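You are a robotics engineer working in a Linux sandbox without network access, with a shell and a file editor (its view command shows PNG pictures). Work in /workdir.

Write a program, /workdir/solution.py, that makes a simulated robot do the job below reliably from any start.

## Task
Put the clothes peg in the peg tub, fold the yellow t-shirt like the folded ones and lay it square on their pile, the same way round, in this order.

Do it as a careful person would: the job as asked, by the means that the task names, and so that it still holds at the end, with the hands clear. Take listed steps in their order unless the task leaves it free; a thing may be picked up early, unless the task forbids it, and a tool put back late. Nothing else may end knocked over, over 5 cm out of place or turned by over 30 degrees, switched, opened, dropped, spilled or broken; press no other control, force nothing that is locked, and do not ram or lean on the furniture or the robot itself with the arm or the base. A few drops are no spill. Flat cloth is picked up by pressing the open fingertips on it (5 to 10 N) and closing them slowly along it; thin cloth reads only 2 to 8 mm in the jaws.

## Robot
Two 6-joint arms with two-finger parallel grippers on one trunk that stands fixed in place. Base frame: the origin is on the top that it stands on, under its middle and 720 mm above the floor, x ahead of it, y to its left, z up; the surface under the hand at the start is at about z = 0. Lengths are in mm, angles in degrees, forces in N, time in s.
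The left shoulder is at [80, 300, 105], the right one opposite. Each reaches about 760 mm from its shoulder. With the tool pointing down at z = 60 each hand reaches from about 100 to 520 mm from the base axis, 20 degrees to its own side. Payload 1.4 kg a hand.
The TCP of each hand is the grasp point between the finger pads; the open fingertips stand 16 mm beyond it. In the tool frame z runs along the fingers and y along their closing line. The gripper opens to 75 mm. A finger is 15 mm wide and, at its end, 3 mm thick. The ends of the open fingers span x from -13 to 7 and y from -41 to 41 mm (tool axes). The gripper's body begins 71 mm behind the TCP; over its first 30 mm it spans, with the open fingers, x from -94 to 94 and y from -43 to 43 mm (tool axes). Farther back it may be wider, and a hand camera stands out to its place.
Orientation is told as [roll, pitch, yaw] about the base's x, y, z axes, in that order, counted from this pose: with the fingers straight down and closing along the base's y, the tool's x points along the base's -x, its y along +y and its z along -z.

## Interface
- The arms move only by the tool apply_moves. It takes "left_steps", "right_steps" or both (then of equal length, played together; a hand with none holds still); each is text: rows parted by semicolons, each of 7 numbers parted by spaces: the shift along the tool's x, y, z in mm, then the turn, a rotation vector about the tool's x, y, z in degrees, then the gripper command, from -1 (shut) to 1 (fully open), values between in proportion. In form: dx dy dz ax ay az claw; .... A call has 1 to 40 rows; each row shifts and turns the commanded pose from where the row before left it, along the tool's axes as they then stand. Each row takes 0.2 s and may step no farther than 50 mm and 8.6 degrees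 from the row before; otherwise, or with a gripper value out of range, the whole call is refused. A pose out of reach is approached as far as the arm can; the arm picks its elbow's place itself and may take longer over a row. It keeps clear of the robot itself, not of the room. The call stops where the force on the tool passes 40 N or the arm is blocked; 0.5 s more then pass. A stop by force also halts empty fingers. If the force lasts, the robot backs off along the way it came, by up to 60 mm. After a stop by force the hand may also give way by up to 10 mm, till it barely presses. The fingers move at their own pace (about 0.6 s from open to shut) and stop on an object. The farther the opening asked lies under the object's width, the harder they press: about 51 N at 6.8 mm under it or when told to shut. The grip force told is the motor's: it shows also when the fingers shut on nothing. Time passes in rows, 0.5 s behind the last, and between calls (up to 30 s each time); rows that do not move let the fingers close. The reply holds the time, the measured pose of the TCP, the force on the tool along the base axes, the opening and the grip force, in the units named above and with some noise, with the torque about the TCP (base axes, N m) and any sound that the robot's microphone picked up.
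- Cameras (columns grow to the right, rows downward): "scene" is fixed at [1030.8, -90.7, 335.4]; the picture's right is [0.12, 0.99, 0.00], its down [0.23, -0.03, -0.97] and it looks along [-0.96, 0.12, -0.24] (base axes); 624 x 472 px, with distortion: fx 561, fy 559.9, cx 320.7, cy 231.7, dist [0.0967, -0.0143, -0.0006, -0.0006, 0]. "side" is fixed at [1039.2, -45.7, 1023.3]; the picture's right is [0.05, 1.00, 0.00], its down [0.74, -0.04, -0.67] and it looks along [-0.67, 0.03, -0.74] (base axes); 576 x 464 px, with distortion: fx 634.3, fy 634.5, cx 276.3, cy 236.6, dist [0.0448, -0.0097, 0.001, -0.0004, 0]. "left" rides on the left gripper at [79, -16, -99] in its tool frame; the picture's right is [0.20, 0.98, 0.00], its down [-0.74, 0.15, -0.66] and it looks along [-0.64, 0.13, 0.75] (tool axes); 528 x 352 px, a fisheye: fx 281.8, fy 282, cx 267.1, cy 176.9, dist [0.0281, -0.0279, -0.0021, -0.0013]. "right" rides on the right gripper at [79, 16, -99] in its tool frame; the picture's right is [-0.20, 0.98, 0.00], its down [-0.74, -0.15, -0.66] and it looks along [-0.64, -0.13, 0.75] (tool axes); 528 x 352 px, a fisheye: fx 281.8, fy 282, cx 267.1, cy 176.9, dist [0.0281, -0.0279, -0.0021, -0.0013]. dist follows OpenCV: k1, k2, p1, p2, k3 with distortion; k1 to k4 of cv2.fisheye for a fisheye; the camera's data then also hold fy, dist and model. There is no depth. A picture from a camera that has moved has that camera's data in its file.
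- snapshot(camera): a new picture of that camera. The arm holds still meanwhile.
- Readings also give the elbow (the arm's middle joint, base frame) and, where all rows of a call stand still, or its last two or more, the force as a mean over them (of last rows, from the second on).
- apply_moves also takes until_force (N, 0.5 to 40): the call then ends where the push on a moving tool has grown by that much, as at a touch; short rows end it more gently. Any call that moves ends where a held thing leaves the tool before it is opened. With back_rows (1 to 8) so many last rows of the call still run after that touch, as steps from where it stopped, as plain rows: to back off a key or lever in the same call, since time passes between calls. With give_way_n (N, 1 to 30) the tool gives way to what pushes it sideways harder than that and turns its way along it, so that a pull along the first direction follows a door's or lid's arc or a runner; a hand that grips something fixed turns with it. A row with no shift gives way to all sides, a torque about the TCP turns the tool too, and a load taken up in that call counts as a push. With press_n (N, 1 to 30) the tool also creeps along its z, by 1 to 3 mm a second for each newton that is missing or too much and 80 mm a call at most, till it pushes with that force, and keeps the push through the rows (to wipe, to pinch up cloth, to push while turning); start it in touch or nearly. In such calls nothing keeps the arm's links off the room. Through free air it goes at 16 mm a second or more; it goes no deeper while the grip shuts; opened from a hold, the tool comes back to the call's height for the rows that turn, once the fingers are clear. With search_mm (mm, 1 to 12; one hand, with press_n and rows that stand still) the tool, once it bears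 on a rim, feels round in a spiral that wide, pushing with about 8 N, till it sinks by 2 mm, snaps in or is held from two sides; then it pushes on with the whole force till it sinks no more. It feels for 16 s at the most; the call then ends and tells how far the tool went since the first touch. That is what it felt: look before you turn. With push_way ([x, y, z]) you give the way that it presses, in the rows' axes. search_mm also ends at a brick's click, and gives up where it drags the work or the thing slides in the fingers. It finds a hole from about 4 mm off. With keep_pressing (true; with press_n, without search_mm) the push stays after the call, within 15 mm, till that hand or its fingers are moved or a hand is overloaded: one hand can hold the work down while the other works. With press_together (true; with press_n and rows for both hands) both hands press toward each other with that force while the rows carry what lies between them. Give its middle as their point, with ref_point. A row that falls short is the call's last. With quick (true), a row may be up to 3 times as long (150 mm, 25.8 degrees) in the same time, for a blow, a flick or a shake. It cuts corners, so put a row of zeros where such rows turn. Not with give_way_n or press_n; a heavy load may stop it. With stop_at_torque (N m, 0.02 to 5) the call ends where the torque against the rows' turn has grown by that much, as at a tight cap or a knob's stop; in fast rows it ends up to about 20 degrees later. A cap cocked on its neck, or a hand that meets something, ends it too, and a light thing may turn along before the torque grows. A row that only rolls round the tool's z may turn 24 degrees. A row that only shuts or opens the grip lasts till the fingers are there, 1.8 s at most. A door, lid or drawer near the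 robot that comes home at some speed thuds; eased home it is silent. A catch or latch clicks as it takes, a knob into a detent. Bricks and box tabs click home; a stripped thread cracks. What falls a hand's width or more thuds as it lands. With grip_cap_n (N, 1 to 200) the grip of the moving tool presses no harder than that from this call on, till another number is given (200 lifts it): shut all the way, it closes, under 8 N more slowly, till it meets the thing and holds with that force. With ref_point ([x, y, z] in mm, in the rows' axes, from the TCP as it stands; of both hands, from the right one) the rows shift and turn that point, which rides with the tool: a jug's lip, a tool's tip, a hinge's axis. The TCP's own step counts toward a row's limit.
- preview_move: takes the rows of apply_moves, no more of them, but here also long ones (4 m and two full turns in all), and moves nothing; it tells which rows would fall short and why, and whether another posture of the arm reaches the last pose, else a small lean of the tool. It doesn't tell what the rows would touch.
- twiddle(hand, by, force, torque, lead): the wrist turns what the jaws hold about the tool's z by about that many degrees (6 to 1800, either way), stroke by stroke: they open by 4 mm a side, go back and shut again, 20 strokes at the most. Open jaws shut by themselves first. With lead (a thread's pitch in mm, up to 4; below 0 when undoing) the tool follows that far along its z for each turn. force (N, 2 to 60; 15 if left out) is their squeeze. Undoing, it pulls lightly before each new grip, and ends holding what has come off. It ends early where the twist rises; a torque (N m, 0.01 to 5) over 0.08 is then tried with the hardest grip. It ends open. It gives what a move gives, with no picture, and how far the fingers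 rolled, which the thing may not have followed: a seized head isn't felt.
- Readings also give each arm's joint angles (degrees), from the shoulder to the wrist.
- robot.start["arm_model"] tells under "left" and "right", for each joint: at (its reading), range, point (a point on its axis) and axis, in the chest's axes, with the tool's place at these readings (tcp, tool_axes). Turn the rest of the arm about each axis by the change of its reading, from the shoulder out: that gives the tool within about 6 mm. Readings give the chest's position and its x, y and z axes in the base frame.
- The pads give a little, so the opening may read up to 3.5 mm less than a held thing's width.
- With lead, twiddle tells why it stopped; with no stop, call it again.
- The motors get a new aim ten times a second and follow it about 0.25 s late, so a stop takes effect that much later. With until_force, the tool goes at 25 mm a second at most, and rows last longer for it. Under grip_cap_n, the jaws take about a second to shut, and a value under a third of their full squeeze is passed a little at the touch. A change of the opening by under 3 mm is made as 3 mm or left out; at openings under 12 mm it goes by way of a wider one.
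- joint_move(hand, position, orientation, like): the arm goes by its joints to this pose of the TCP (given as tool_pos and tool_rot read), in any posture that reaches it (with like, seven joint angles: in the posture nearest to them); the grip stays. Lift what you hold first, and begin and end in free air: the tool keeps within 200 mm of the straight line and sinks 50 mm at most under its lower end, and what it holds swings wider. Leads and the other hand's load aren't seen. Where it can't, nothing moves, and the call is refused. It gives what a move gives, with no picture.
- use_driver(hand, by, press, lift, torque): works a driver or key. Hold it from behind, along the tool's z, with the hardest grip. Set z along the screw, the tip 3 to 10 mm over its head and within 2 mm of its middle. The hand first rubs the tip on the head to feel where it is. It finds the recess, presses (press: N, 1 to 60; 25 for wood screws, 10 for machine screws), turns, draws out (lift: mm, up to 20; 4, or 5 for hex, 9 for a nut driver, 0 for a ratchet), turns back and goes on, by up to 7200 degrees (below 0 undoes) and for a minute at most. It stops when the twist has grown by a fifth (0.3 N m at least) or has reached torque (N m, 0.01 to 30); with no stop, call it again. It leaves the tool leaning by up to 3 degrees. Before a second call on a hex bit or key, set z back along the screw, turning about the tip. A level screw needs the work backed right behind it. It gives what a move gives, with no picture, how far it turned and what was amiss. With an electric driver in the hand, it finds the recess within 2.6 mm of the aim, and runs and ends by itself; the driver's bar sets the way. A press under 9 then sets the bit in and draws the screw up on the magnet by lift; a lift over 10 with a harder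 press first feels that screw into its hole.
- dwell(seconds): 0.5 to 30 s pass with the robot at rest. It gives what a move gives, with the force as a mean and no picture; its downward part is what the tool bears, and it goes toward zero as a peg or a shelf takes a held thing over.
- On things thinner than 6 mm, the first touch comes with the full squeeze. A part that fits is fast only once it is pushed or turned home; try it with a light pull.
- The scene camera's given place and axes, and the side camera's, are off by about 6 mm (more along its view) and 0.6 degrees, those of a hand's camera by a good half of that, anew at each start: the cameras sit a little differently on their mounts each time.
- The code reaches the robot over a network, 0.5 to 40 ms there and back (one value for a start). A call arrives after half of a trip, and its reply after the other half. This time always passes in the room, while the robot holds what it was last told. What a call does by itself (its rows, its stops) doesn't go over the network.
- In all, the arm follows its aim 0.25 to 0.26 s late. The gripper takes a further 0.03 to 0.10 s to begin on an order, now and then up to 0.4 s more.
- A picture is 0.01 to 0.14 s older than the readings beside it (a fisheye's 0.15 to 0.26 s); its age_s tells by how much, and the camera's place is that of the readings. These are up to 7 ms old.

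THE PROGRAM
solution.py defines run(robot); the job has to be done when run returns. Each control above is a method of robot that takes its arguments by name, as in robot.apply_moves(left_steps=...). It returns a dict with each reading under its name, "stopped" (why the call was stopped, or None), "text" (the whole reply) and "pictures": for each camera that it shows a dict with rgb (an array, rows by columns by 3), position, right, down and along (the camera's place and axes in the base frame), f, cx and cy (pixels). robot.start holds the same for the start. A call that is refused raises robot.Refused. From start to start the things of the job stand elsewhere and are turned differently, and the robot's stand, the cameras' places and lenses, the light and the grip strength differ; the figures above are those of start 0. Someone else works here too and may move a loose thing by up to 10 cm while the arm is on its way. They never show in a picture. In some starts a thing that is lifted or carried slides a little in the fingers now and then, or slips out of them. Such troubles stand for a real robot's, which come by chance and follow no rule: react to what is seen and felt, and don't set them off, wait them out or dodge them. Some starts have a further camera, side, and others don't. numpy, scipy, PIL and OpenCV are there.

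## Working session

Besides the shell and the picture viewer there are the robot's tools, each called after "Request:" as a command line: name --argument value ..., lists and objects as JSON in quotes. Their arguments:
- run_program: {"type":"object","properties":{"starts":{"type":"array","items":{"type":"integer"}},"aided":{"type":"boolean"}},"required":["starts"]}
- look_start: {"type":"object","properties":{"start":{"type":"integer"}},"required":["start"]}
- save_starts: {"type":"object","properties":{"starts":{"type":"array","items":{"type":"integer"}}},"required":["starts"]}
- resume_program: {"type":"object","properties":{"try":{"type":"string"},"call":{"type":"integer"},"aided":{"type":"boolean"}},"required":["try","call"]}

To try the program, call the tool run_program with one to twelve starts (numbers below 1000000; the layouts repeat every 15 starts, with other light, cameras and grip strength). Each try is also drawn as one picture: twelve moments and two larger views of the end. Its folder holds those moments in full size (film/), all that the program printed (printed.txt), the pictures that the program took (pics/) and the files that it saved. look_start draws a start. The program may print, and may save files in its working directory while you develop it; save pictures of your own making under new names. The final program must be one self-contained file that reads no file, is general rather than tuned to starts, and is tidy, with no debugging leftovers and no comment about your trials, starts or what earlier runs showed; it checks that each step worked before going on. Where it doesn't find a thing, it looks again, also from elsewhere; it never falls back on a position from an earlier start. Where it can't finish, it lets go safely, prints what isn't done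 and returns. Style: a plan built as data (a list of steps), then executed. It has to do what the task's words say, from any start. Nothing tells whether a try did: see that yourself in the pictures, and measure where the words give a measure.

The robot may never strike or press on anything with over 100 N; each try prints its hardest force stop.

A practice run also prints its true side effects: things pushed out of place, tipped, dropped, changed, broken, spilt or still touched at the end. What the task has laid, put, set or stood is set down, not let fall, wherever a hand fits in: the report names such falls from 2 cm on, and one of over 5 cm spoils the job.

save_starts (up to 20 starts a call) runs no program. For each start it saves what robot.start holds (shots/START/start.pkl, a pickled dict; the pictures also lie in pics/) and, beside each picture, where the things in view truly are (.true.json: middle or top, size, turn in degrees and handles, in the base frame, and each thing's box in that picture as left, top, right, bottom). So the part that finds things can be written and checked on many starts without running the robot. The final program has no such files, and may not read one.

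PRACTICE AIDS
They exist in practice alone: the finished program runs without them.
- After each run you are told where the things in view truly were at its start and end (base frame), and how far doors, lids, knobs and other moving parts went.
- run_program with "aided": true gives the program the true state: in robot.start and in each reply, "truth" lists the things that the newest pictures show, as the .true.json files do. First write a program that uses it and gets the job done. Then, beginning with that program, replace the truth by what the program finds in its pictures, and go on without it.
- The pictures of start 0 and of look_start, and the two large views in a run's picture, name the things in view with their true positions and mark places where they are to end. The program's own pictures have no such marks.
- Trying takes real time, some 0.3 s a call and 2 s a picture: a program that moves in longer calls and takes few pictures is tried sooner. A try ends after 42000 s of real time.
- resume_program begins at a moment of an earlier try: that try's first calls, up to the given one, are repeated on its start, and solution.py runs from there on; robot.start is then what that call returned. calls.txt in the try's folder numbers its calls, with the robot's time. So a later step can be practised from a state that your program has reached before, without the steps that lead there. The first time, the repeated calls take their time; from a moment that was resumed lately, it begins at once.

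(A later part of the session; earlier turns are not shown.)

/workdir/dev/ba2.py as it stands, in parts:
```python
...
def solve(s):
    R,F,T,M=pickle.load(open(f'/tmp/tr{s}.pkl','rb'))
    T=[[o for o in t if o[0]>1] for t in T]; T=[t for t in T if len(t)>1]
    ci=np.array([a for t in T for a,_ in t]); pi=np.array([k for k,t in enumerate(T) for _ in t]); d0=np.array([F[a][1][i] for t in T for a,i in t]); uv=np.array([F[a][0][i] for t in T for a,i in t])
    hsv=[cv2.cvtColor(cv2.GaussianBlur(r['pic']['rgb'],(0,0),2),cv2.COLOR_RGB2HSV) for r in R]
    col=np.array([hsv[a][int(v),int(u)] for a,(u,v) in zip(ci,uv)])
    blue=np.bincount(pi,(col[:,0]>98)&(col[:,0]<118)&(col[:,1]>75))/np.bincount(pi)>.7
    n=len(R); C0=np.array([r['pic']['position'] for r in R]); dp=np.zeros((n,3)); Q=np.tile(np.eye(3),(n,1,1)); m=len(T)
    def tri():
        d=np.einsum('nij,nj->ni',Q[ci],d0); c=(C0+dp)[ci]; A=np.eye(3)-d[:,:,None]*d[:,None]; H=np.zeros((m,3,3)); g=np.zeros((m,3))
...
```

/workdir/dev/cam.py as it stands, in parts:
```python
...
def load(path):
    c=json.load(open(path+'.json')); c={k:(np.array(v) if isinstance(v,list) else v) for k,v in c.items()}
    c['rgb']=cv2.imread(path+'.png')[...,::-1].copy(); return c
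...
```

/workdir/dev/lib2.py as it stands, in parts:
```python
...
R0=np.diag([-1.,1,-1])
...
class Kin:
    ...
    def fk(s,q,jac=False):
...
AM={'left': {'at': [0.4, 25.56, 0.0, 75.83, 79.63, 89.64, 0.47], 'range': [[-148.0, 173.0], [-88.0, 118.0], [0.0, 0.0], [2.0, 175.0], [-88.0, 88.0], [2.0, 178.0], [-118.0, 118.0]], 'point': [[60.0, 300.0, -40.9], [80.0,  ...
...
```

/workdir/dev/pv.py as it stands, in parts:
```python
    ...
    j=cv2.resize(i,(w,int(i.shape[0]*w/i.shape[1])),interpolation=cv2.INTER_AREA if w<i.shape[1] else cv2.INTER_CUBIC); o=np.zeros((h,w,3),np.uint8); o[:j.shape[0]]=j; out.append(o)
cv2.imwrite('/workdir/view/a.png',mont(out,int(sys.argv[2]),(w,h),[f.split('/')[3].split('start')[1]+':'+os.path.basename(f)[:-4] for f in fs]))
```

```bash
cd /workdir; cat > dev/fit1.py <<'EOF'
import sys,pickle,numpy as np; sys.path.insert(0,'/workdir/dev')
import os; os.chdir('/tmp')
exec(open('/workdir/dev/lib2.py').read())
from scipy.optimize import least_squares
np.set_printoptions(suppress=True,linewidth=220,precision=2)
out=pickle.load(open('/tmp/ba.pkl','rb'))
def rows(s):
    R,dp,Q,cnt=out[s]; st=pickle.load(open(f'/workdir/runs/009_start{s}/rec.pkl','rb'))['start']; K={h:Kin(st['arm_model'][h]) for h in('left','right')}; res=[]
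    for k,r in enumerate(R):
        if k<2: continue
        h=r['cam']; q=np.array(r['read'][h+'_joint angles'])[[0,1,3,4,5,6]]; p,Rt,J,P=K[h].fk(q,True); A=J[3:].T/200; c=r['pic']['position']
        Jc=np.vstack([np.cross(A,c-P).T,A.T])
        # gravity torque proxy
        ms=[(P[1]+P[2])/2,(P[2]+P[3])/2,P[3],P[4],P[5],p-Rt[:,2]*90]; w=[1.,.7,.35,.35,.35,.6]; first=[1,2,2,3,4,5]
        tau=np.array([sum(w[i]*9.81*A[j]@np.cross(ms[i]-P[j],[0,0,-1])/1000 for i in range(6) if first[i]>=j) for j in range(6)])
        res.append(dict(h=h,q=q,J=Jc,Rt=Rt,c=c,y=np.r_[dp[k],Rot.from_matrix(Q[k]).as_rotvec()],tau=tau,dfk=np.array(r['read'][h+'_tool_pos'])-p))
    return res
def fit(s,parts):
    D=rows(s); A=[];Y=[]
    def blk(d):
        B=[d['J'],np.block([[d['Rt'],np.zeros((3,3))],[np.zeros((3,3)),d['Rt']]])]; sg=[[.03]*6,[3]*3+[.006]*3]
        if 'sag' in parts: B.append(d['J']*d['tau']); sg.append([.01]*3+[.03]*3)
        if 'gain' in parts: B.append(d['J']*np.radians(d['q']-[20,0,75,78,90,0])); sg.append([.01]*6)
        if 'ecc' in parts: B+= [d['J']*np.sin(np.radians(d['q'])),d['J']*np.cos(np.radians(d['q']))]; sg+=[[.01]*6]*2
        if 'play' in parts: B.append(d['J']*np.tanh(d['tau']/.03)); sg.append([.01]*6)
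        if 'base' in parts: c=d['c']-[60,300*(1 if d['h']=='left' else -1),0]; B.append(np.block([[np.eye(3),-np.cross(np.eye(3),c)*-1*-1],[np.zeros((3,3)),np.eye(3)]])); sg.append([3]*3+[.005]*3)
        return np.hstack(B),np.concatenate(sg)
    for d in D:
        B,sg=blk(d); Z=B*0; c=d['c']; Gg=np.array([[1,0,0,0,0,0],[0,1,0,0,0,0],[-c[1],c[0],0,0,0,1],[*c,0,0,0]]).T
        A.append(np.hstack([B,Z,Gg] if d['h']=='left' else [Z,B,Gg])); Y.append(d['y'])
    A=np.array(A);Y=np.array(Y); w=np.r_[[1/1.]*3,[1/.002]*3]; sg=np.r_[sg,sg,20,20,.05,.03]
    Aw=(A*w[:,None]).reshape(-1,A.shape[2]); H=Aw.T@Aw+np.diag(1/sg**2); x=np.linalg.solve(H,Aw.T@(Y*w).ravel()); r=Y-A@x
    loo=[]
    for i in range(len(D)):
        a=A[i]*w[:,None]; xi=np.linalg.solve(H-a.T@a,Aw.T@(Y*w).ravel()-a.T@(Y[i]*w)); loo.append(Y[i]-A[i]@xi)
    loo=np.array(loo); n=(len(x)-4)//2
    print(s,parts,'rms pos',r[:,:3].std(0),'deg',np.degrees(r[:,3:].std(0)),'LOO',loo[:,:3].std(0),np.degrees(loo[:,3:].std(0)),'gauge',x[-4:]*[1,1,57,100])
    return D,r,x,n
if __name__=='__main__':
  for s in out:
    for parts in ([],['sag'],['gain'],['ecc'],['play'],['base'],['sag','gain']):
        D,r,x,n=fit(s,parts)
        if parts==[]: print('  off',np.degrees(x[:6]),np.degrees(x[n:n+6]),'mount',x[6:9],np.degrees(x[9:12]),x[n+6:n+9],np.degrees(x[n+9:n+12]))
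  D,r,x,n=fit(12,[])
  for d,e in zip(D,r): print(d['h'][0],np.round(d['q']),'res',e[:3],np.degrees(e[3:]),'dq',np.degrees(np.linalg.solve(d['J'],e)),'tau',d['tau'],d['dfk'])
EOF
python3 dev/fit1.py
```

```text
15 [] rms pos [0.86 0.74 0.97] deg [0.32 0.08 0.18] LOO [1.06 1.03 1.15] [0.4  0.1  0.22] gauge [-10.53  -2.43  -0.09   1.06]
  off [-0.95  0.11  0.68 -0.67  0.15 -0.18] [ 0.44  0.61 -0.5  -2.14 -0.34  2.03] mount [-4.98 -1.16  4.67] [-0.32  0.02  0.06] [-6.37 -3.29  2.07] [0.07 0.1  0.15]
15 ['sag'] rms pos [0.68 0.78 1.06] deg [0.3  0.08 0.18] LOO [1.   1.13 1.32] [0.44 0.11 0.26] gauge [-9.98 -2.49 -0.1   0.99]
15 ['gain'] rms pos [0.85 0.69 1.05] deg [0.3  0.07 0.16] LOO [1.08 1.01 1.39] [0.44 0.11 0.24] gauge [-11.06  -2.44  -0.11   1.11]
15 ['ecc'] rms pos [0.84 0.62 1.02] deg [0.29 0.08 0.14] LOO [1.07 0.91 1.35] [0.44 0.12 0.23] gauge [-11.13  -2.32  -0.12   1.19]
15 ['play'] rms pos [0.86 0.73 0.97] deg [0.33 0.08 0.18] LOO [1.1  1.03 1.17] [0.43 0.09 0.25] gauge [-10.52  -2.42  -0.09   1.05]
15 ['base'] rms pos [0.45 0.54 0.51] deg [0.13 0.08 0.15] LOO [0.61 0.72 0.65] [0.17 0.1  0.19] gauge [-5.21 -3.07 -0.06  1.07]
15 ['sag', 'gain'] rms pos [0.67 0.7  1.07] deg [0.27 0.09 0.17] LOO [0.98 1.07 1.44] [0.42 0.13 0.25] gauge [-10.57  -2.43  -0.12   1.09]
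12 [] rms pos [1.37 0.8  1.21] deg [0.24 0.14 0.17] LOO [1.69 1.22 1.47] [0.31 0.17 0.21] gauge [ 3.98 -0.18 -1.61 -1.13]
  off [-1.63  0.64 -0.84  3.24  2.39 -0.58] [ 1.43  1.23 -2.12 -1.36 -1.64 -2.66] mount [ 7.55 -0.14 -2.77] [-0.05 -0.29 -0.01] [ 2.55  2.94 -3.27] [-0.14 -0.14 -0.18]
12 ['sag'] rms pos [0.91 0.89 1.41] deg [0.19 0.1  0.17] LOO [1.24 1.43 1.82] [0.3  0.14 0.24] gauge [ 4.63 -0.23 -1.63 -1.21]
12 ['gain'] rms pos [1.13 0.79 1.4 ] deg [0.2  0.11 0.15] LOO [1.48 1.28 1.81] [0.32 0.16 0.22] gauge [ 3.85 -0.11 -1.61 -1.15]
12 ['ecc'] rms pos [1.16 0.71 1.35] deg [0.19 0.11 0.13] LOO [1.54 1.2  1.73] [0.3  0.18 0.2 ] gauge [ 3.81 -0.   -1.62 -1.04]
12 ['play'] rms pos [1.37 0.8  1.22] deg [0.24 0.14 0.17] LOO [1.7  1.22 1.5 ] [0.32 0.18 0.23] gauge [ 3.97 -0.17 -1.61 -1.13]
12 ['base'] rms pos [0.65 0.53 0.71] deg [0.13 0.09 0.14] LOO [0.85 0.81 0.94] [0.18 0.11 0.17] gauge [ 6.74 -1.37 -1.32 -0.02]
12 ['sag', 'gain'] rms pos [0.85 0.83 1.36] deg [0.18 0.1  0.16] LOO [1.25 1.38 1.81] [0.3  0.17 0.24] gauge [ 4.42 -0.1  -1.61 -1.2 ]
18 [] rms pos [1.17 0.84 0.99] deg [0.28 0.08 0.2 ] LOO [1.42 1.23 1.21] [0.34 0.1  0.25] gauge [-0.67  4.59  0.19 -0.24]
  off [ 1.59  0.22 -0.28 -2.44  2.25  3.15] [-0.92 -0.07  0.65  0.3   1.28  1.95] mount [ 4.47  0.01 -3.78] [ 0.42  0.18 -0.14] [ 0.13  0.03 -1.67] [-0.05 -0.38  0.07]
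18 ['sag'] rms pos [0.95 0.77 1.01] deg [0.25 0.09 0.18] LOO [1.26 1.19 1.3 ] [0.37 0.13 0.26] gauge [-0.11  4.59  0.24 -0.36]
18 ['gain'] rms pos [1.08 0.79 1.03] deg [0.25 0.09 0.15] LOO [1.36 1.26 1.37] [0.35 0.12 0.23] gauge [-1.11  4.67  0.24 -0.23]
18 ['ecc'] rms pos [1.09 0.69 1.01] deg [0.24 0.09 0.14] LOO [1.38 1.1  1.37] [0.36 0.12 0.24] gauge [-1.19  4.69  0.24 -0.18]
18 ['play'] rms pos [1.17 0.83 1.01] deg [0.28 0.08 0.19] LOO [1.43 1.23 1.28] [0.37 0.09 0.26] gauge [-0.67  4.55  0.2  -0.28]
18 ['base'] rms pos [0.87 0.66 0.8 ] deg [0.15 0.07 0.18] LOO [1.11 0.95 1.03] [0.21 0.08 0.22] gauge [ 3.16  3.09  0.3  -0.2 ]
18 ['sag', 'gain'] rms pos [0.96 0.77 1.04] deg [0.22 0.09 0.16] LOO [1.3  1.27 1.39] [0.35 0.14 0.24] gauge [-0.66  4.69  0.25 -0.25]
12 [] rms pos [1.37 0.8  1.21] deg [0.24 0.14 0.17] LOO [1.69 1.22 1.47] [0.31 0.17 0.21] gauge [ 3.98 -0.18 -1.61 -1.13]
l [ -2. -11.  70.  80.  49.  90.] res [-0.89  0.52  0.68] [-0.06 -0.16  0.14] dq [-0.15 -0.17 -0.   -0.02 -0.06  0.05] tau [ 0.    2.95  4.39  0.89  0.43 -0.17] [ 0.48 -0.13 -0.13]
l [ 17. -16.  83.  80.  76.  92.] res [-0.43  0.15 -0.17] [-0.03 -0.08  0.08] dq [ 0.01 -0.19  0.21 -0.12  0.04  0.08] tau [ 0.    2.8   4.86  0.91  0.32 -0.14] [-0.47 -0.08 -0.2 ]
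l [ 45. -15.  70.  80.  85.  95.] res [-1.56  0.85 -1.14] [ 0.18 -0.01 -0.03] dq [ 0.17 -0.38  0.43  0.06  0.19  0.01] tau [ 0.    2.47  4.42  1.16  0.22 -0.18] [ 0.19 -0.2  -0.14]
l [ 60.   0.  75.  80. 120. -85.] res [-0.41 -0.36 -0.41] [0.19 0.09 0.06] dq [0.11 0.09 0.01 0.19 0.09 0.16] tau [ 0.    4.99  4.99  0.66 -0.46  0.12] [-0.31  0.13 -0.01]
l [ 30. -11.  72.  79. 130. -91.] res [-0.99 -0.65  1.23] [-0.12 -0.04 -0.36] dq [ 0.35 -0.02 -0.43  0.39 -0.07  0.07] tau [ 0.    3.14  4.52  0.9  -0.43  0.17] [ 0.57  0.12 -0.21]
l [-20.  -0.  79.  80.  60.  80.] res [ 1.24 -0.83  1.66] [-0.11 -0.15 -0.12] dq [ 0.25  0.32 -0.61  0.09 -0.1   0.21] tau [ 0.    5.03  5.04  0.54  0.47 -0.11] [-0.02  0.04 -0.43]
l [35.  0. 84. 82. 90.  1.] res [ 0.16 -0.48 -0.7 ] [-0.05  0.01  0.25] dq [-0.05  0.01  0.16 -0.19 -0.    0.21] tau [ 0.    4.92  4.91  0.24  0.   -0.  ] [-0.11  0.13 -0.37]
l [20. 14. 79. 78. 90. 40.] res [ 1.55 -1.79  0.28] [-0.17  0.07 -0.06] dq [ 0.16  0.51 -0.65  0.14 -0.16  0.13] tau [ 0.    6.87  5.04  0.17  0.16 -0.02] [-0.18  0.18 -0.29]
l [ 49.  15.  78.  70.  75. -40.] res [ 1.78  0.43 -0.57] [ 0.44 -0.1   0.2 ] dq [-0.2   0.4  -0.25  0.15  0.35 -0.1 ] tau [ 0.    7.21  5.25  0.39 -0.01 -0.  ] [ 0.38  0.56 -0.37]
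l [ 10. -20. 101.  79.  90.  -0.] res [-1.4 -1.3 -1.5] [-0.17 -0.22 -0.09] dq [ 0.45 -0.48  0.6  -0.37  0.    0.38] tau [ 0.    2.38  4.96  0.41  0.   -0.  ] [-0.13 -0.03  0.35]
l [29. 31. 47. 72. 60. 60.] res [ 3.27 -0.29 -0.52] [0.3  0.17 0.14] dq [-0.19  1.13 -1.78  1.02  0.12 -0.15] tau [ 0.    8.91  5.13  0.67  0.41 -0.17] [ 0.19  0.11 -0.25]
l [ 26. -10.  70.  79.  49.  91.] res [-2.21 -0.23 -0.66] [ 0.13 -0.12 -0.12] dq [ 0.3  -0.36  0.37 -0.08  0.25  0.03] tau [ 0.    3.12  4.47  0.9   0.43 -0.17] [-0.33 -0.07  0.03]
r [ -0. -10.  68.  81.  49.  90.] res [-0.86 -0.24  2.44] [ 0.05 -0.19 -0.05] dq [-0.07  0.21 -0.86  0.44 -0.05  0.03] tau [ 0.    3.04  4.35  0.89  0.43 -0.17] [-0.08 -0.01 -0.26]
r [ 15. -16.  83.  81.  75.  90.] res [-0.28 -0.26 -0.79] [-0.01 -0.18 -0.12] dq [-0.03 -0.29  0.44 -0.33  0.1   0.05] tau [ 0.    2.75  4.83  0.89  0.34 -0.14] [ 0.29 -0.17 -0.34]
r [ 46. -16.  72.  79.  85.  95.] res [-1.5   0.64 -0.25] [-0.28  0.04  0.18] dq [ 0.47  0.12 -0.26  0.36  0.32  0.08] tau [ 0.    2.48  4.51  1.16  0.22 -0.18] [ 0.13 -0.06 -0.04]
r [ 60.   1.  74.  80. 120. -84.] res [ 0.05  1.08 -1.52] [-0.24  0.15 -0.12] dq [0.09 0.22 0.14 0.04 0.08 0.23] tau [ 0.    5.09  4.97  0.65 -0.46  0.12] [ 0.19  0.19 -0.5 ]
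r [ 31. -10.  70.  80. 130. -90.] res [ 0.68  1.8  -0.98] [ 0.19 -0.08  0.36] dq [ 0.39 -0.01  0.21 -0.3  -0.07  0.13] tau [ 0.    3.25  4.49  0.88 -0.44  0.17] [ 0.22  0.27 -0.04]
r [-21.   0.  78.  81.  60.  79.] res [-1.05 -0.48  2.39] [ 0.26 -0.4  -0.03] dq [-0.17 -0.12 -0.21  0.06 -0.42 -0.  ] tau [ 0.    5.04  5.01  0.54  0.47 -0.11] [-0.51  0.3   0.11]
r [35.  0. 84. 83. 89.  1.] res [ 0.23  0.01 -0.8 ] [-0.06 -0.01 -0.24] dq [-0.1  -0.02  0.22 -0.18  0.09  0.12] tau [ 0.    4.94  4.88  0.22  0.01 -0.01] [ 0.1  -0.04  0.28]
r [20. 15. 78. 78. 90. 39.] res [ 0.39 -0.15  0.52] [ 0.01 -0.13  0.01] dq [-0.04  0.03 -0.21  0.05  0.02 -0.05] tau [ 0.    6.89  5.03  0.17  0.16 -0.02] [0.08 0.18 0.11]
r [ 50.  15.  78.  70.  75. -39.] res [ 1.13 -0.82  0.48] [-0.68 -0.   -0.26] dq [-0.14  0.44 -0.48  0.57  0.45 -0.02] tau [ 0.    7.21  5.26  0.39 -0.01  0.  ] [-0.21  0.13  0.11]
r [ 10. -19. 100.  79.  89.  -1.] res [-0.1   0.6  -2.53] [ 0.22 -0.3   0.13] dq [ 0.16 -0.38  0.78 -0.73 -0.15  0.08] tau [ 0.    2.52  4.96  0.41  0.   -0.  ] [0.05 0.06 0.26]
r [29. 29. 52. 70. 60. 59.] res [2.74 0.94 1.47] [-0.44  0.08 -0.16] dq [-0.06  1.29 -2.56  1.61  0.35 -0.11] tau [ 0.    8.78  5.21  0.66  0.41 -0.17] [ 0.39 -0.37 -0.11]
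r [ 26. -11.  71.  78.  49.  92.] res [-1.54  0.85  0.31] [-0.14 -0.02  0.19] dq [ 0.39 -0.   -0.19  0.19  0.23  0.08] tau [ 0.    3.08  4.5   0.91  0.42 -0.17] [-0.16 -0.15 -0.27]
```

```bash
cd /workdir; cat > dev/fit2.py <<'EOF'
exec(open('/workdir/dev/fit1.py').read().split('def fit(')[0])
def sk(c): return np.array([[0,-c[2],c[1]],[c[2],0,-c[0]],[-c[1],c[0],0]])
def blk(d,parts,K):
    Z=np.zeros((3,3)); B=[d['J'],np.block([[d['Rt'],Z],[Z,d['Rt']]])]; sg=[[.025,.012,.02,.04,.04,.04],[3]*3+[.004]*3]
    c=d['c']-[60,300*(1 if d['h']=='left' else -1),0]
    Bb=np.block([[np.eye(3),-sk(c)],[Z,np.eye(3)]])
    if 'sag' in parts: B.append(d['J']*(d['tau']-[0,5,5,.5,0,0])); sg.append([.002]*3+[.01]*3)
    if 'bt' in parts: B.append(Bb[:,:3]); sg.append([3]*3)
    if 'br' in parts: B.append(Bb[:,3:5]); sg.append([.006]*2)
    if 'len' in parts:
        P=K.fk(d['q'],True)[3]; B.append(np.array([np.r_[(P[i+1]-P[i])/np.linalg.norm(P[i+1]-P[i]),0,0,0] for i in(1,2)]).T); sg.append([1.5]*2)
    return np.hstack(B),np.concatenate(sg)
KK={h:Kin(AM[h]) for h in AM}
def fit(s,parts,show=False):
    D=rows(s); A=[];Y=[]
    for d in D:
        B,sg=blk(d,parts,KK[d['h']]); Z=B*0; c=d['c']; Gg=np.array([[1,0,0,0,0,0],[0,1,0,0,0,0],[-c[1],c[0],0,0,0,1],[*c,0,0,0]]).T
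        A.append(np.hstack([B,Z,Gg] if d['h']=='left' else [Z,B,Gg])); Y.append(d['y'])
    A=np.array(A);Y=np.array(Y); w=np.r_[[1/.5]*3,[1/.002]*3]; sg=np.r_[sg,sg,20,20,.05,.03]
    Aw=(A*w[:,None]).reshape(-1,A.shape[2]); H=Aw.T@Aw+np.diag(1/sg**2); x=np.linalg.solve(H,Aw.T@(Y*w).ravel()); r=Y-A@x
    loo=[]
    for i in range(len(D)):
        a=A[i]*w[:,None]; xi=np.linalg.solve(H-a.T@a,Aw.T@(Y*w).ravel()-a.T@(Y[i]*w)); loo.append(Y[i]-A[i]@xi)
    loo=np.array(loo); n=(len(x)-4)//2
    print(s,parts,'LOO',loo[:,:3].std(0),np.degrees(loo[:,3:].std(0)),'gauge',x[-4:]*[1,1,57,100])
    if show:
        u=np.where(sg<.1,57.3,1)*x
        for o in(0,n): print('   off',u[o:o+6],'mount',u[o+6:o+12],'rest',u[o+12:o+n])
for s in out:
    for parts in (['bt'],['br'],['br','sag'],['bt','br'],['br','len']): fit(s,parts)
    fit(s,['bt','br','sag'],True)
EOF
python3 dev/fit2.py; python3 - <<'EOF'
import pickle,numpy as np
for s in (0,1,7,10,14):
    d=pickle.load(open(f'/workdir/shots/{s}/start.pkl','rb')); print(s,d['chest position'],d['left_tool_pos'],d['right_tool_pos'],d['left_tool_rot'],d['arm_model']['left']['point'][0],[k for k in d['pictures']], d['pictures']['left']['rgb'].shape, d['pictures']['left']['f'],d['pictures']['left']['cx'],d['pictures']['left']['cy'])
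EOF
```

```text
15 ['bt'] LOO [0.84 1.04 1.12] [0.39 0.1  0.22] gauge [-10.6   -2.45  -0.04   1.32]
15 ['br'] LOO [0.76 0.94 0.95] [0.19 0.09 0.18] gauge [-6.01 -2.73 -0.1   1.06]
15 ['br', 'sag'] LOO [0.59 0.66 0.66] [0.1  0.08 0.19] gauge [-4.58 -3.02 -0.15  0.97]
15 ['bt', 'br'] LOO [0.6  0.73 0.7 ] [0.17 0.1  0.19] gauge [-5.58 -3.05 -0.06  1.16]
15 ['br', 'len'] LOO [0.86 0.89 0.81] [0.17 0.09 0.18] gauge [-5.78 -2.88 -0.12  1.32]
15 ['bt', 'br', 'sag'] LOO [0.5  0.61 0.54] [0.08 0.07 0.19] gauge [-4.34 -3.03 -0.06  0.79]
   off [-0.84  0.65  0.47 -0.12 -0.08 -0.04] mount [-4.27 -1.57  5.04 -0.28  0.04  0.03] rest [ 0.    0.06 -0.02  0.33  0.62 -0.09  0.5   1.04 -1.44 -0.19 -1.01]
   off [ 0.46  0.69  0.44 -2.43 -0.69  2.34] mount [-6.28 -3.48  3.37  0.04  0.18  0.06] rest [ 0.    0.06 -0.    0.35  0.76  0.04 -0.6  -1.11  2.9   0.01 -0.94]
12 ['bt'] LOO [1.01 1.   1.18] [0.32 0.16 0.2 ] gauge [ 3.42 -0.23 -1.45  0.05]
12 ['br'] LOO [1.28 1.02 0.98] [0.18 0.11 0.18] gauge [ 6.81 -0.64 -1.43 -0.48]
12 ['br', 'sag'] LOO [0.88 0.72 0.86] [0.09 0.12 0.18] gauge [ 8.38 -1.01 -1.49 -0.59]
12 ['bt', 'br'] LOO [0.81 0.73 0.92] [0.18 0.11 0.18] gauge [ 6.6  -1.14 -1.3   0.09]
12 ['br', 'len'] LOO [1.3  0.97 1.02] [0.19 0.11 0.17] gauge [ 7.03 -0.84 -1.5  -0.64]
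12 ['bt', 'br', 'sag'] LOO [0.77 0.62 0.8 ] [0.09 0.08 0.18] gauge [ 7.94 -1.15 -1.3  -0.31]
   off [-1.33  0.04  0.37  2.93  2.14 -0.47] mount [ 7.16 -0.17 -5.06 -0.02 -0.15 -0.01] rest [ 0.    0.07 -0.    0.41  0.65  0.01  1.22 -1.75 -3.77  0.1  -0.49]
   off [ 1.04  0.14  0.69 -2.65 -2.21 -2.58] mount [ 1.21  2.95 -3.85 -0.12  0.04 -0.06] rest [ 0.    0.05  0.04  0.39  0.89  0.02 -1.04  1.72  1.42 -0.26 -0.78]
18 ['bt'] LOO [1.23 1.2  1.15] [0.33 0.1  0.25] gauge [-0.63  4.79  0.03  0.06]
18 ['br'] LOO [1.21 1.1  1.04] [0.22 0.08 0.22] gauge [ 2.72  2.43  0.45 -0.53]
18 ['br', 'sag'] LOO [0.94 0.87 0.85] [0.13 0.08 0.21] gauge [ 4.49  2.54  0.46 -0.64]
18 ['bt', 'br'] LOO [1.06 0.97 1.03] [0.22 0.08 0.22] gauge [ 2.77  2.67  0.26 -0.12]
18 ['br', 'len'] LOO [1.22 1.13 1.04] [0.22 0.08 0.22] gauge [ 3.12  2.52  0.41 -0.49]
18 ['bt', 'br', 'sag'] LOO [0.97 0.9  0.88] [0.14 0.08 0.22] gauge [ 4.34  2.71  0.25 -0.56]
   off [ 1.64  0.64 -0.13 -2.35  2.35  3.14] mount [ 5.7  -0.06 -4.18  0.4   0.32 -0.03] rest [ 0.    0.08 -0.12  0.23  0.92 -0.19 -1.05 -0.45  0.18 -0.52 -0.59]
   off [-0.92  0.38  0.59  0.65  0.99  2.2 ] mount [ 1.02  0.28 -1.85 -0.09 -0.31  0.02] rest [ 0.    0.07  0.02  0.38  0.66 -0.2   1.14  0.51 -0.94  0.05 -0.94]
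0 [-0.2, -0.2, 105.2] [397.5, 296.4, 114.3] [395.9, -296.6, 121.0] [-0.3, 1.0, 0.1] [60.0, 300.0, -40.9] ['scene', 'right', 'left', 'side'] (352, 528, 3) 281.8 267.1 176.9
1 [0.0, 0.1, 105.1] [399.6, 296.4, 108.6] [399.2, -296.4, 118.9] [-0.3, 0.6, -0.1] [60.0, 300.0, -40.9] ['scene', 'right', 'left', 'side'] (352, 528, 3) 281.8 267.1 176.9
7 [-0.0, 0.0, 105.0] [397.9, 296.7, 112.8] [187.5, -630.1, 118.7] [-0.3, 1.0, 0.1] [60.0, 300.0, -40.9] ['scene', 'right', 'left', 'side'] (352, 528, 3) 281.8 267.1 176.9
10 [0.0, 0.0, 104.9] [399.2, 296.2, 113.8] [397.2, -297.7, 121.0] [-0.4, 0.6, 0.0] [60.0, 300.0, -40.9] ['scene', 'right', 'left', 'side'] (352, 528, 3) 281.8 267.1 176.9
14 [0.1, -0.1, 104.9] [396.1, 296.3, 109.2] [399.8, -296.9, 117.1] [-0.3, 1.5, 0.1] [60.0, 300.0, -40.9] ['scene', 'right', 'left', 'side'] (352, 528, 3) 281.8 267.1 176.9
```

```bash
mkdir -p /workdir/dev/src; cd /workdir; cat > dev/src/a_geo.py <<'EOF'
"""Put the clothes peg in its tub, then fold the yellow t-shirt and lay it on the pile."""
from dataclasses import dataclass, replace

import cv2
import numpy as np
from scipy import ndimage, optimize
from scipy.spatial import cKDTree
from scipy.spatial.transform import Rotation

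HANDS = ("left", "right")
DOWN = np.diag([-1.0, 1.0, -1.0])  # tool axes with the fingers down, closing along y
TIP = np.array([-3.0, 0.0, 16.0])  # middle of the fingertips in the tool frame
OPEN = 75.0


class Trouble(Exception):
    """A step did not work."""


# ---------------------------------------------------------------- geometry

def unit(degrees):
    return np.array([np.cos(np.radians(degrees)), np.sin(np.radians(degrees))])


def bearing(v):
    return float(np.degrees(np.arctan2(v[1], v[0])))


def wrap(degrees, period=360.0):
    return (degrees + period / 2) % period - period / 2


def norm(v):
    return float(np.linalg.norm(v))


def turn(axis, degrees):
    return Rotation.from_rotvec(np.radians(degrees) * np.asarray(axis, float)).as_matrix()


def turn_z(degrees):
    return turn([0, 0, 1], degrees)


def rotation_vector(matrix):
    return Rotation.from_matrix(matrix).as_rotvec()


def cross_matrix(v):
    return np.cross(np.eye(3), np.asarray(v)[..., None, :])


def at_height(xy, z):
    return np.array([xy[0], xy[1], z], float)


def tool_axes(heading, tilt=0.0):
    """Fingers that lean toward `heading` by `tilt`; their closing line stays level."""
    return turn_z(heading) @ turn([0, -1, 0], tilt) @ DOWN


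class Picture:
    """A picture with its camera's place, axes and lens."""

    def __init__(self, data):
        self.rgb = np.asarray(data["rgb"])
        self.position = np.array(data["position"], float)
        self.axes = np.array([data["right"], data["down"], data["along"]], float)
        self.focal = np.array([data["f"], data.get("fy", data["f"])])
        self.centre = np.array([data["cx"], data["cy"]])
        self.dist = np.r_[data.get("dist", []), np.zeros(5)][:4]

    def correct(self, error):
        self.position = self.position + error[:3]
        self.axes = self.axes @ Rotation.from_rotvec(error[3:]).as_matrix().T

    def stretch(self, angle):
        return 1 + np.polyval(np.r_[self.dist[::-1], 0], angle * angle)

    def project(self, points):
        d = (np.asarray(points, float) - self.position) @ self.axes.T
        radius = np.hypot(d[..., 0], d[..., 1]) + 1e-9
        angle = np.arctan2(radius, d[..., 2])
        pixels = d[..., :2] * (angle * self.stretch(angle) / radius)[..., None] * self.focal + self.centre
        pixels[angle > 1.08] = -100
        return pixels

    def rays(self, pixels):
        xy = (np.asarray(pixels, float) - self.centre) / self.focal
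        radius = angle = np.linalg.norm(xy, axis=-1) + 1e-9
        for _ in range(8):
            angle = radius / self.stretch(angle)
        local = np.concatenate([xy * (np.sin(angle) / radius)[..., None], np.cos(angle)[..., None]], -1)
        return local @ self.axes

    def on_level(self, pixels, z):
        rays = self.rays(pixels)
        return (self.position + rays * ((z - self.position[2]) / rays[..., 2:]))[..., :2]


# ---------------------------------------------------------------- the arms

class Arm:
    """Kinematics of one arm, and the error between its readings and its true pose."""

    # Spread of the errors: joint zeros, joint sag, base shift and lean, camera mount.
    SPREAD = np.r_[0.025, 0.012, 0.015, 0.04, 0.04, 0.04, 0.001, 0.001, 0.004, 0.006,
                   1.5, 1.5, 2.0, 0.005, 0.01, 4.0, 4.0, 4.0, 0.004, 0.004, 0.004]
    USUAL = np.r_[np.zeros(6), 0.001, 0.0, 0.006, 0.012, np.zeros(11)]

    def __init__(self, model, chest):
        used = [i for i, axis in enumerate(model["axis"]) if norm(axis) > 0.5]
        self.used = used
        self.at = np.array(model["at"])[used]
        self.range = np.array(model["range"])[used]
        self.points = np.array(model["point"])[used] + chest
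        self.axes = np.array([np.array(model["axis"][i]) / norm(model["axis"][i]) for i in used])
        self.tcp = np.array(model["tcp"]) + chest
        self.tool = Rotation.from_matrix(np.array(model["tool_axes"]).T).as_matrix()
        self.base = self.points[0, :2]
        self.sign = np.sign(self.axes[0, 2])
        shoulder, elbow, wrist, swivel, roll = self.points[1:]
        centre = roll + self.axes[5] * ((swivel - roll) @ self.axes[5])
        self.shoulder = np.array([norm(shoulder[:2] - self.base), shoulder[2]])
        self.links = norm(elbow - shoulder), norm(wrist - elbow), norm(centre - wrist)
        self.crook = np.degrees(np.arccos((wrist - elbow)[2] / self.links[1])) - self.at[1] - self.at[2]
        self.hand = self.tool.T @ (self.tcp - centre)
        self.errors = self.USUAL.copy()

    def azimuth(self, xy):
        return bearing(np.asarray(xy)[:2] - self.base)

    def radius(self, xy):
        return norm(np.asarray(xy)[:2] - self.base)

    def forward(self, joints):
        """TCP, tool axes, joint points and joint axes at these readings."""
        rotation, shift, points, axes = np.eye(3), np.zeros(3), [], []
        for point, axis, angle in zip(self.points, self.axes, np.asarray(joints) - self.at):
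            points.append(rotation @ point + shift)
            axes.append(rotation @ axis)
            step = turn(axis, angle)
            shift = rotation @ (point - step @ point) + shift
            rotation = rotation @ step
        return rotation @ self.tcp + shift, rotation @ self.tool, np.array(points), np.array(axes)

    def inverse(self, tcp, tool):
        """Joint readings for a pose, and by how many degrees they keep within their ranges."""
        centre = tcp - tool @ self.hand
        azimuth = self.azimuth(centre)
        x, _, z = (turn_z(-azimuth) @ tool).T
        pitch = np.arctan2(z[0], z[2]) % (2 * np.pi)
        rest = np.array([np.cos(pitch), 0, -np.sin(pitch)])
        roll = np.arctan2(x @ np.cross(z, rest), x @ rest)
        upper, fore, wrist = self.links
        span = [self.radius(centre), centre[2]] - wrist * np.array([np.sin(pitch), np.cos(pitch)]) - self.shoulder
        cosine = (span @ span - upper ** 2 - fore ** 2) / (2 * upper * fore)
        bend = np.arccos(np.clip(cosine, -1, 1))
        lift = np.arctan2(*span) - np.arctan2(fore * np.sin(bend), upper + fore * np.cos(bend))
        lift, bend, pitch, swivel, roll = np.degrees([lift, bend, pitch, np.arcsin(np.clip(z[1], -1, 1)), roll])
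        joints = np.array([self.sign * azimuth, lift, bend - self.crook, pitch - lift - bend + self.crook,
                           90 - self.sign * swivel, self.sign * roll])
        margin = min((joints - self.range[:, 0]).min(), (self.range[:, 1] - joints).min())
        return joints, min(margin, 200 * (0.985 - cosine))

    def error_basis(self, joints, point, camera):
        """How each error shifts and turns a point that rides on the tool."""
        tcp, tool, points, axes = self.forward(joints)
        by_joint = np.vstack([np.cross(axes, point - points).T, axes.T])
        parts = [(points[1] + points[2]) / 2, (points[2] + points[3]) / 2, *points[3:], tcp - 90 * tool[:, 2]]
        weights = np.array([10, 7, 3.5, 3.5, 3.5, 6]) / 1000
        torques = [sum(w * np.cross(part - points[j], [0, 0, -1]) @ axes[j]
                       for w, part, link in zip(weights, parts, (1, 2, 2, 3, 4, 5)) if link >= j)
                   for j in range(1, 5)]
        by_base = np.block([[np.eye(3), -cross_matrix(point - at_height(self.base, 0))], [np.zeros((3, 3)), np.eye(3)]])
        by_mount = np.kron(np.eye(2), tool) * camera
        return np.hstack([by_joint, by_joint[:, 1:5] * (np.array(torques) - [5, 5, 0.5, 0]), by_base[:, :5], by_mount])

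    def error(self, joints, point, camera=False):
        return self.error_basis(joints, point, camera) @ self.errors

    def true_pose(self, tcp, tool):
        error = self.error(self.inverse(tcp, tool)[0], tcp)
        return tcp + error[:3], Rotation.from_rotvec(error[3:]).as_matrix() @ tool

    def read_pose(self, tcp, tool):
        """What the readings show when the tool truly has this pose."""
        pose = tcp, tool
        for _ in range(2):
            error = self.error(self.inverse(*pose)[0], pose[0])
            pose = tcp - error[:3], Rotation.from_rotvec(-error[3:]).as_matrix() @ tool
        return pose

    def within_reach(self, tcp, tool):
        """The tool axes, leaned outward or inward no more than the joints ask for."""
        axis = turn_z(self.azimuth(tcp)) @ [0, -1, 0]
        best = None
        for lean in [0, *range(2, 12, 2), *range(-2, -12, -2), *range(12, 120, 2), *range(-12, -60, -2)]:
            leaned = turn(axis, lean) @ tool
            margin = self.inverse(tcp, leaned)[1]
            if margin > 2:
                return leaned
            if best is None or margin > best[0]:
                best = margin, leaned
        return best[1]

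    def blend(self, start, end, share):
        """A pose part of the way along a straight line, turned as the wrist can follow."""
        def split(tcp, tool):
            local = turn_z(-self.azimuth(tcp)) @ tool
            axis = np.cross([0, 0, -1], local[:, 2])
            swing = axis * np.arctan2(norm(axis), -local[2, 2]) / (norm(axis) + 1e-12)
            rest = Rotation.from_rotvec(-swing).as_matrix() @ local @ DOWN
            return np.r_[swing, bearing(rest[:, 0])]
        tcp = start[0] + (end[0] - start[0]) * share
        mix = split(*start) * (1 - share) + split(*end) * share
        tool = turn_z(self.azimuth(tcp)) @ Rotation.from_rotvec(mix[:3]).as_matrix() @ turn_z(mix[3]) @ DOWN
        return tcp, self.within_reach(tcp, tool)
EOF
cat > dev/t_ik.py <<'EOF'
import pickle,time
exec(open('/workdir/dev/src/a_geo.py').read())
st=pickle.load(open('/workdir/shots/7/start.pkl','rb'))
A={h:Arm(st['arm_model'][h],np.array(st['chest position'])) for h in HANDS}
if __name__=='__main__':
  rng=np.random.default_rng(0)
  for h,a in A.items():
    print(a.links,a.crook,a.hand,a.shoulder)
    E=[]
    for _ in range(200):
        q=rng.uniform([-60,-10,50,0,50,-110],[60,60,120,85,130,110]); p,R,*_=a.forward(q); E.append(a.inverse(p,R)[0]-q)
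    print(np.abs(E).max(0).round(2))
  t=time.time(); [a.blend((p,R),(p+50,R),.5) for _ in range(100)]; print((time.time()-t)*10,'ms blend')
  t=time.time(); [a.read_pose(p,R) for _ in range(100)]; print((time.time()-t)*10,'ms read')
  t=time.time(); [a.inverse(p,R) for _ in range(100)]; print((time.time()-t)*10,'ms inv')
EOF
python3 dev/t_ik.py; python3 - <<'EOF'
import pickle,cv2,numpy as np
M=[pickle.load(open(f'/tmp/tr{s}.pkl','rb')) for s in (15,12,18)]
out=[]
for h in('left','right'):
    im=np.mean([r['pic']['rgb'] for m in M for r in m[0] if r['cam']==h],0)[...,::-1].astype(np.uint8)
    im=cv2.resize(im,None,fx=1.5,fy=1.5)
    for x in range(0,528,50): cv2.line(im,(int(x*1.5),0),(int(x*1.5),528),(0,0,255),1); cv2.putText(im,str(x),(int(x*1.5)+2,12),0,.4,(0,255,255))
    for y in range(0,352,50): cv2.line(im,(0,int(y*1.5)),(800,int(y*1.5)),(0,0,255),1); cv2.putText(im,str(y),(2,int(y*1.5)+12),0,.4,(0,255,255))
    out.append(im)
cv2.imwrite('/workdir/view/a.png',np.hstack(out))
import glob
print({(pickle.load(open(f,'rb'))['pictures']['left']['f'],pickle.load(open(f,'rb'))['pictures']['left']['rgb'].shape) for f in glob.glob('/workdir/shots/*/start.pkl')})
EOF
```

```text
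(264.0245821888561, 252.17361083190286, 73.99758811523297) -13.760774575772054 [ 4.40364853e+01 -2.31539650e-02  1.66239542e+02] [ 20.00099998 105.        ]
[0.   0.03 0.06 0.03 0.   0.01]
(264.00539767209307, 252.27419606452023, 73.96611262874406) -13.764518332161856 [ 4.39772557e+01 -5.89050529e-02  1.66354010e+02] [ 19.99449924 105.        ]
[0.01 0.03 0.04 0.02 0.   0.  ]
0.24096012115478516 ms blend
1.111140251159668 ms read
0.05617380142211914 ms inv
{(281.8, (352, 528, 3))}
```

View /workdir/view/a.png

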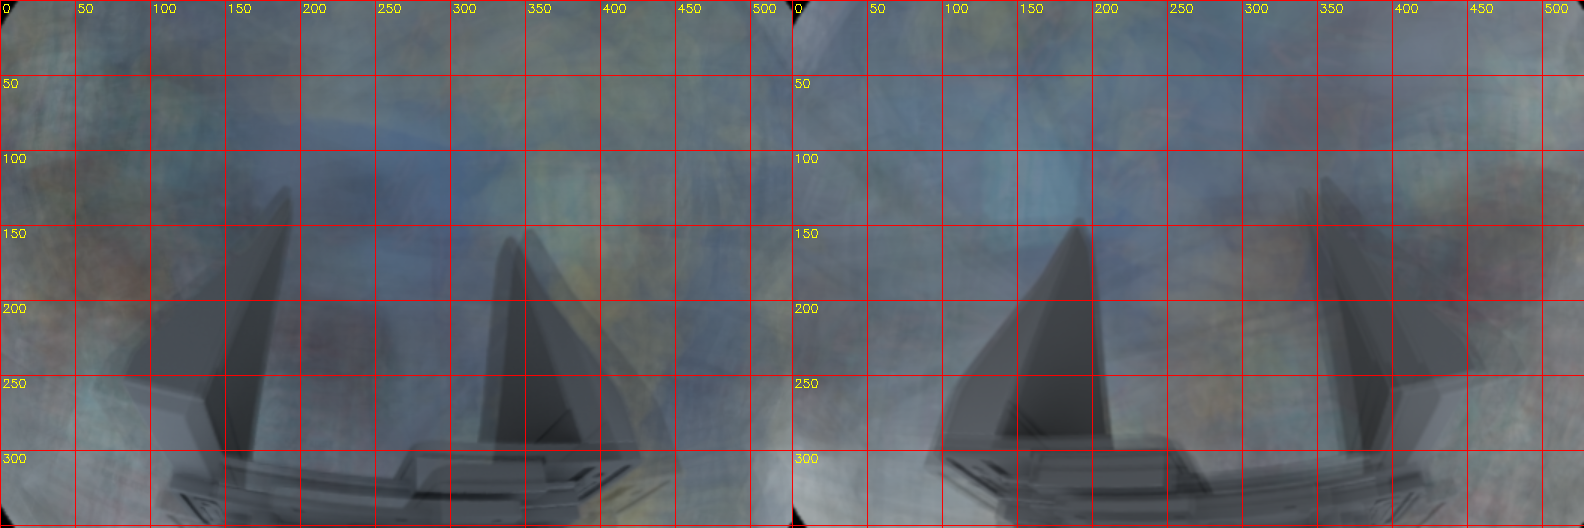

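```bash
cd /workdir; cat > dev/poses.py <<'EOF'
import sys; sys.path.insert(0,'/workdir/dev')
from t_ik import *
np.set_printoptions(suppress=True,linewidth=200,precision=1)
a=A['left']; P0=st['pictures']['left']; R0=Rotation.from_euler('xyz',st['left_tool_rot'],degrees=True).as_matrix()@DOWN; p0=np.array(st['left_tool_pos'])
base=Picture(P0); cpos=R0.T@(base.position-p0); cax=base.axes@R0
def cam(q):
    p,R,pts,_=a.forward(q); c=Picture(P0); c.position=p+R@cpos; c.axes=cax@R.T; return c,p,R,pts
M=np.ones((352,528),np.uint8)
for poly in ([(186,118),(198,122),(176,310),(130,310),(62,255)],[(336,148),(358,148),(450,305),(315,305)],[(100,295),(450,288),(450,352),(100,352)]): cv2.fillPoly(M,[np.array(poly)],0)
M[:4]=0;M[-4:]=0;M[:,:4]=0;M[:,-4:]=0
def seen(c,G):
    uv=c.project(G); u=np.round(uv).astype(int); ok=(u[:,0]>=0)&(u[:,0]<528)&(u[:,1]>=0)&(u[:,1]<352); ok[ok]=M[u[ok,1],u[ok,0]]>0
    d=G-c.position; return ok&(-d[:,2]/np.linalg.norm(d,axis=1)>.62)
def grid(x0,x1,y0,y1,z=0): X,Y=np.meshgrid(np.arange(x0,x1+1,20),np.arange(y0,y1+1,20),indexing='ij'); return np.c_[X.ravel(),Y.ravel(),np.full(X.size,z)].astype(float),X.shape
if __name__=='__main__':
  print(cpos,cax)
  # triangulate finger corners
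  c=Picture(P0); c.position=cpos; c.axes=cax
  for n,(l,r) in dict(tip=((189,126),(346,154)),elbow=((76,252),(432,303)),crease=((137,265),(376,279)),inner=((168,305),(325,297))).items():
    d1=c.rays(np.array(l,float)); d2=c.rays(np.array(r,float))*[1,-1,1]; o1=cpos;o2=cpos*[1,-1,1]
    t=np.linalg.lstsq(np.c_[d1,-d2],o2-o1,rcond=None)[0]; print(n,o1+t[0]*d1,o2+t[1]*d2,'on inner',o1+d1*(-37.5-o1[1])/d1[1],o2+d2*(-37.5-o2[1])/d2[1])
  G,sh=grid(80,540,-300,300); rng=np.random.default_rng(0)
  lo=np.array([-40,-45,20,20,25,-113]);hi=np.array([75,50,130,84,155,113])
  for mode in('both','single'):
    def score(q):
        c,p,R,pts=cam(q)
        if p[2]<230 or p[0]<150 or pts[2,0]<-70: return -1
        if mode=='both' and (p[1]<105 or c.position[1]<60 or pts[3:,1].min()<110): return -1
        s=seen(c,G).reshape(sh); u=s|s[:,::-1]
        return (u.mean()+.3*s.mean() if mode=='both' else s.mean())-.0001*c.position[2]
    res=[]
    cand=sorted(((score(q),tuple(q)) for q in rng.uniform(lo,hi,(6000,6))),reverse=True)[:8]
    for s,q in cand:
        q=np.array(q)
        for it in range(700):
            q2=np.clip(q+rng.normal(0,6*(1-it/750),6),lo,hi); s2=score(q2)
            if s2>=s: s,q=s2,q2
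        c,p,R,pts=cam(q); v=seen(c,G).reshape(sh); print(mode,round(s,3),np.round(q),'single',v.mean().round(2),'union',(v|v[:,::-1]).mean().round(2),'cam',c.position,'tcp',p)
EOF
python3 dev/poses.py
```

```text
[  79.2  -16.4 -100. ] [[ 0.2  1.  -0. ]
 [-0.7  0.2 -0.7]
 [-0.6  0.1  0.8]]
tip [  7.5 -39.   12. ] [  7.1 -39.   11.8] on inner [ 12.3 -37.5   4.6] [  9.1 -37.5   8.8]
elbow [  9.2 -58.1 -63.7] [  6.5 -57.4 -67.9] on inner [ 43.8 -37.5 -81.7] [ 26.1 -37.5 -76.6]
crease [ -4.8 -43.  -55.7] [ -3.1 -42.5 -52.2] on inner [ 12.5 -37.5 -64.9] [  3.9 -37.5 -56.2]
inner [-28.3 -33.6 -58.6] [-25.3 -30.3 -49.3] on inner [-52.7 -37.5 -49.2] [-41.4 -37.5 -41.4]
both 1.214 [-11. -34.  99.  84.  39.  90.] single 0.87 union 1.0 cam [172.2 190.7 476.1] tcp [228.2 172.  361.8]
both 1.218 [-22. -18.  94.  82.  30.  74.] single 0.88 union 1.0 cam [240.2 244.4 465.4] tcp [304.1 220.  356.5]
both 1.217 [-11. -15.  97.  64.  36.  92.] single 0.87 union 1.0 cam [294.2 217.8 452. ] tcp [351.4 193.6 339.4]
both 1.22 [-15. -12.  93.  74.  31.  78.] single 0.88 union 1.0 cam [273.6 230.8 453.9] tcp [334.5 202.2 344.2]
both 1.219 [-12.  -9.  93.  80.  31.  73.] single 0.88 union 1.0 cam [276.4 222.8 442.4] tcp [325.9 188.1 328.8]
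both 1.137 [  14.   -3.   39.   84.   64. -104.] single 0.64 union 1.0 cam [341.6 314.1 522.8] tcp [357.8 190.1 492.8]
both 1.139 [   4.   -9.   44.   84.   51. -112.] single 0.65 union 1.0 cam [322.  335.4 532.1] tcp [331.9 209.8 506.2]
both 1.139 [   4.  -10.   44.   84.   52. -111.] single 0.65 union 1.0 cam [317.7 334.5 532.9] tcp [327.8 208.9 507. ]
single 0.841 [-21. -18.  87.  80.  32.  80.] single 0.89 union 1.0 cam [236.9 236.1 492.2] tcp [307.6 219.1 386.2]
single 0.841 [-19. -10.  90.  82.  30.  73.] single 0.89 union 1.0 cam [275.2 248.2 460.5] tcp [332.3 219.6 348.9]
single 0.814 [ -3. -31. 108.  59.  42.  99.] single 0.86 union 1.0 cam [221.4 179.7 448.1] tcp [288.9 160.4 340.4]
single 0.828 [ 20. -34.  83.  84.  62. 113.] single 0.88 union 1.0 cam [129.1 141.7 521. ] tcp [186.8 133.7 406.3]
single 0.819 [  3. -19.  82.  84.  46.  96.] single 0.87 union 1.0 cam [219.2 157.2 505. ] tcp [267.4 140.5 386.9]
single 0.788 [ 20.   5.  51.  83.  62. 105.] single 0.84 union 1.0 cam [295.9  73.5 529.3] tcp [352.   71.3 413.5]
single 0.84 [-8. 11. 62. 84. 36. 82.] single 0.89 union 1.0 cam [365.1 212.7 480.9] tcp [412.5 185.9 364.4]
single 0.85 [-20.  -1.  77.  84.  31.  76.] single 0.9 union 1.0 cam [315.5 267.2 480.4] tcp [373.  240.8 368.4]
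```

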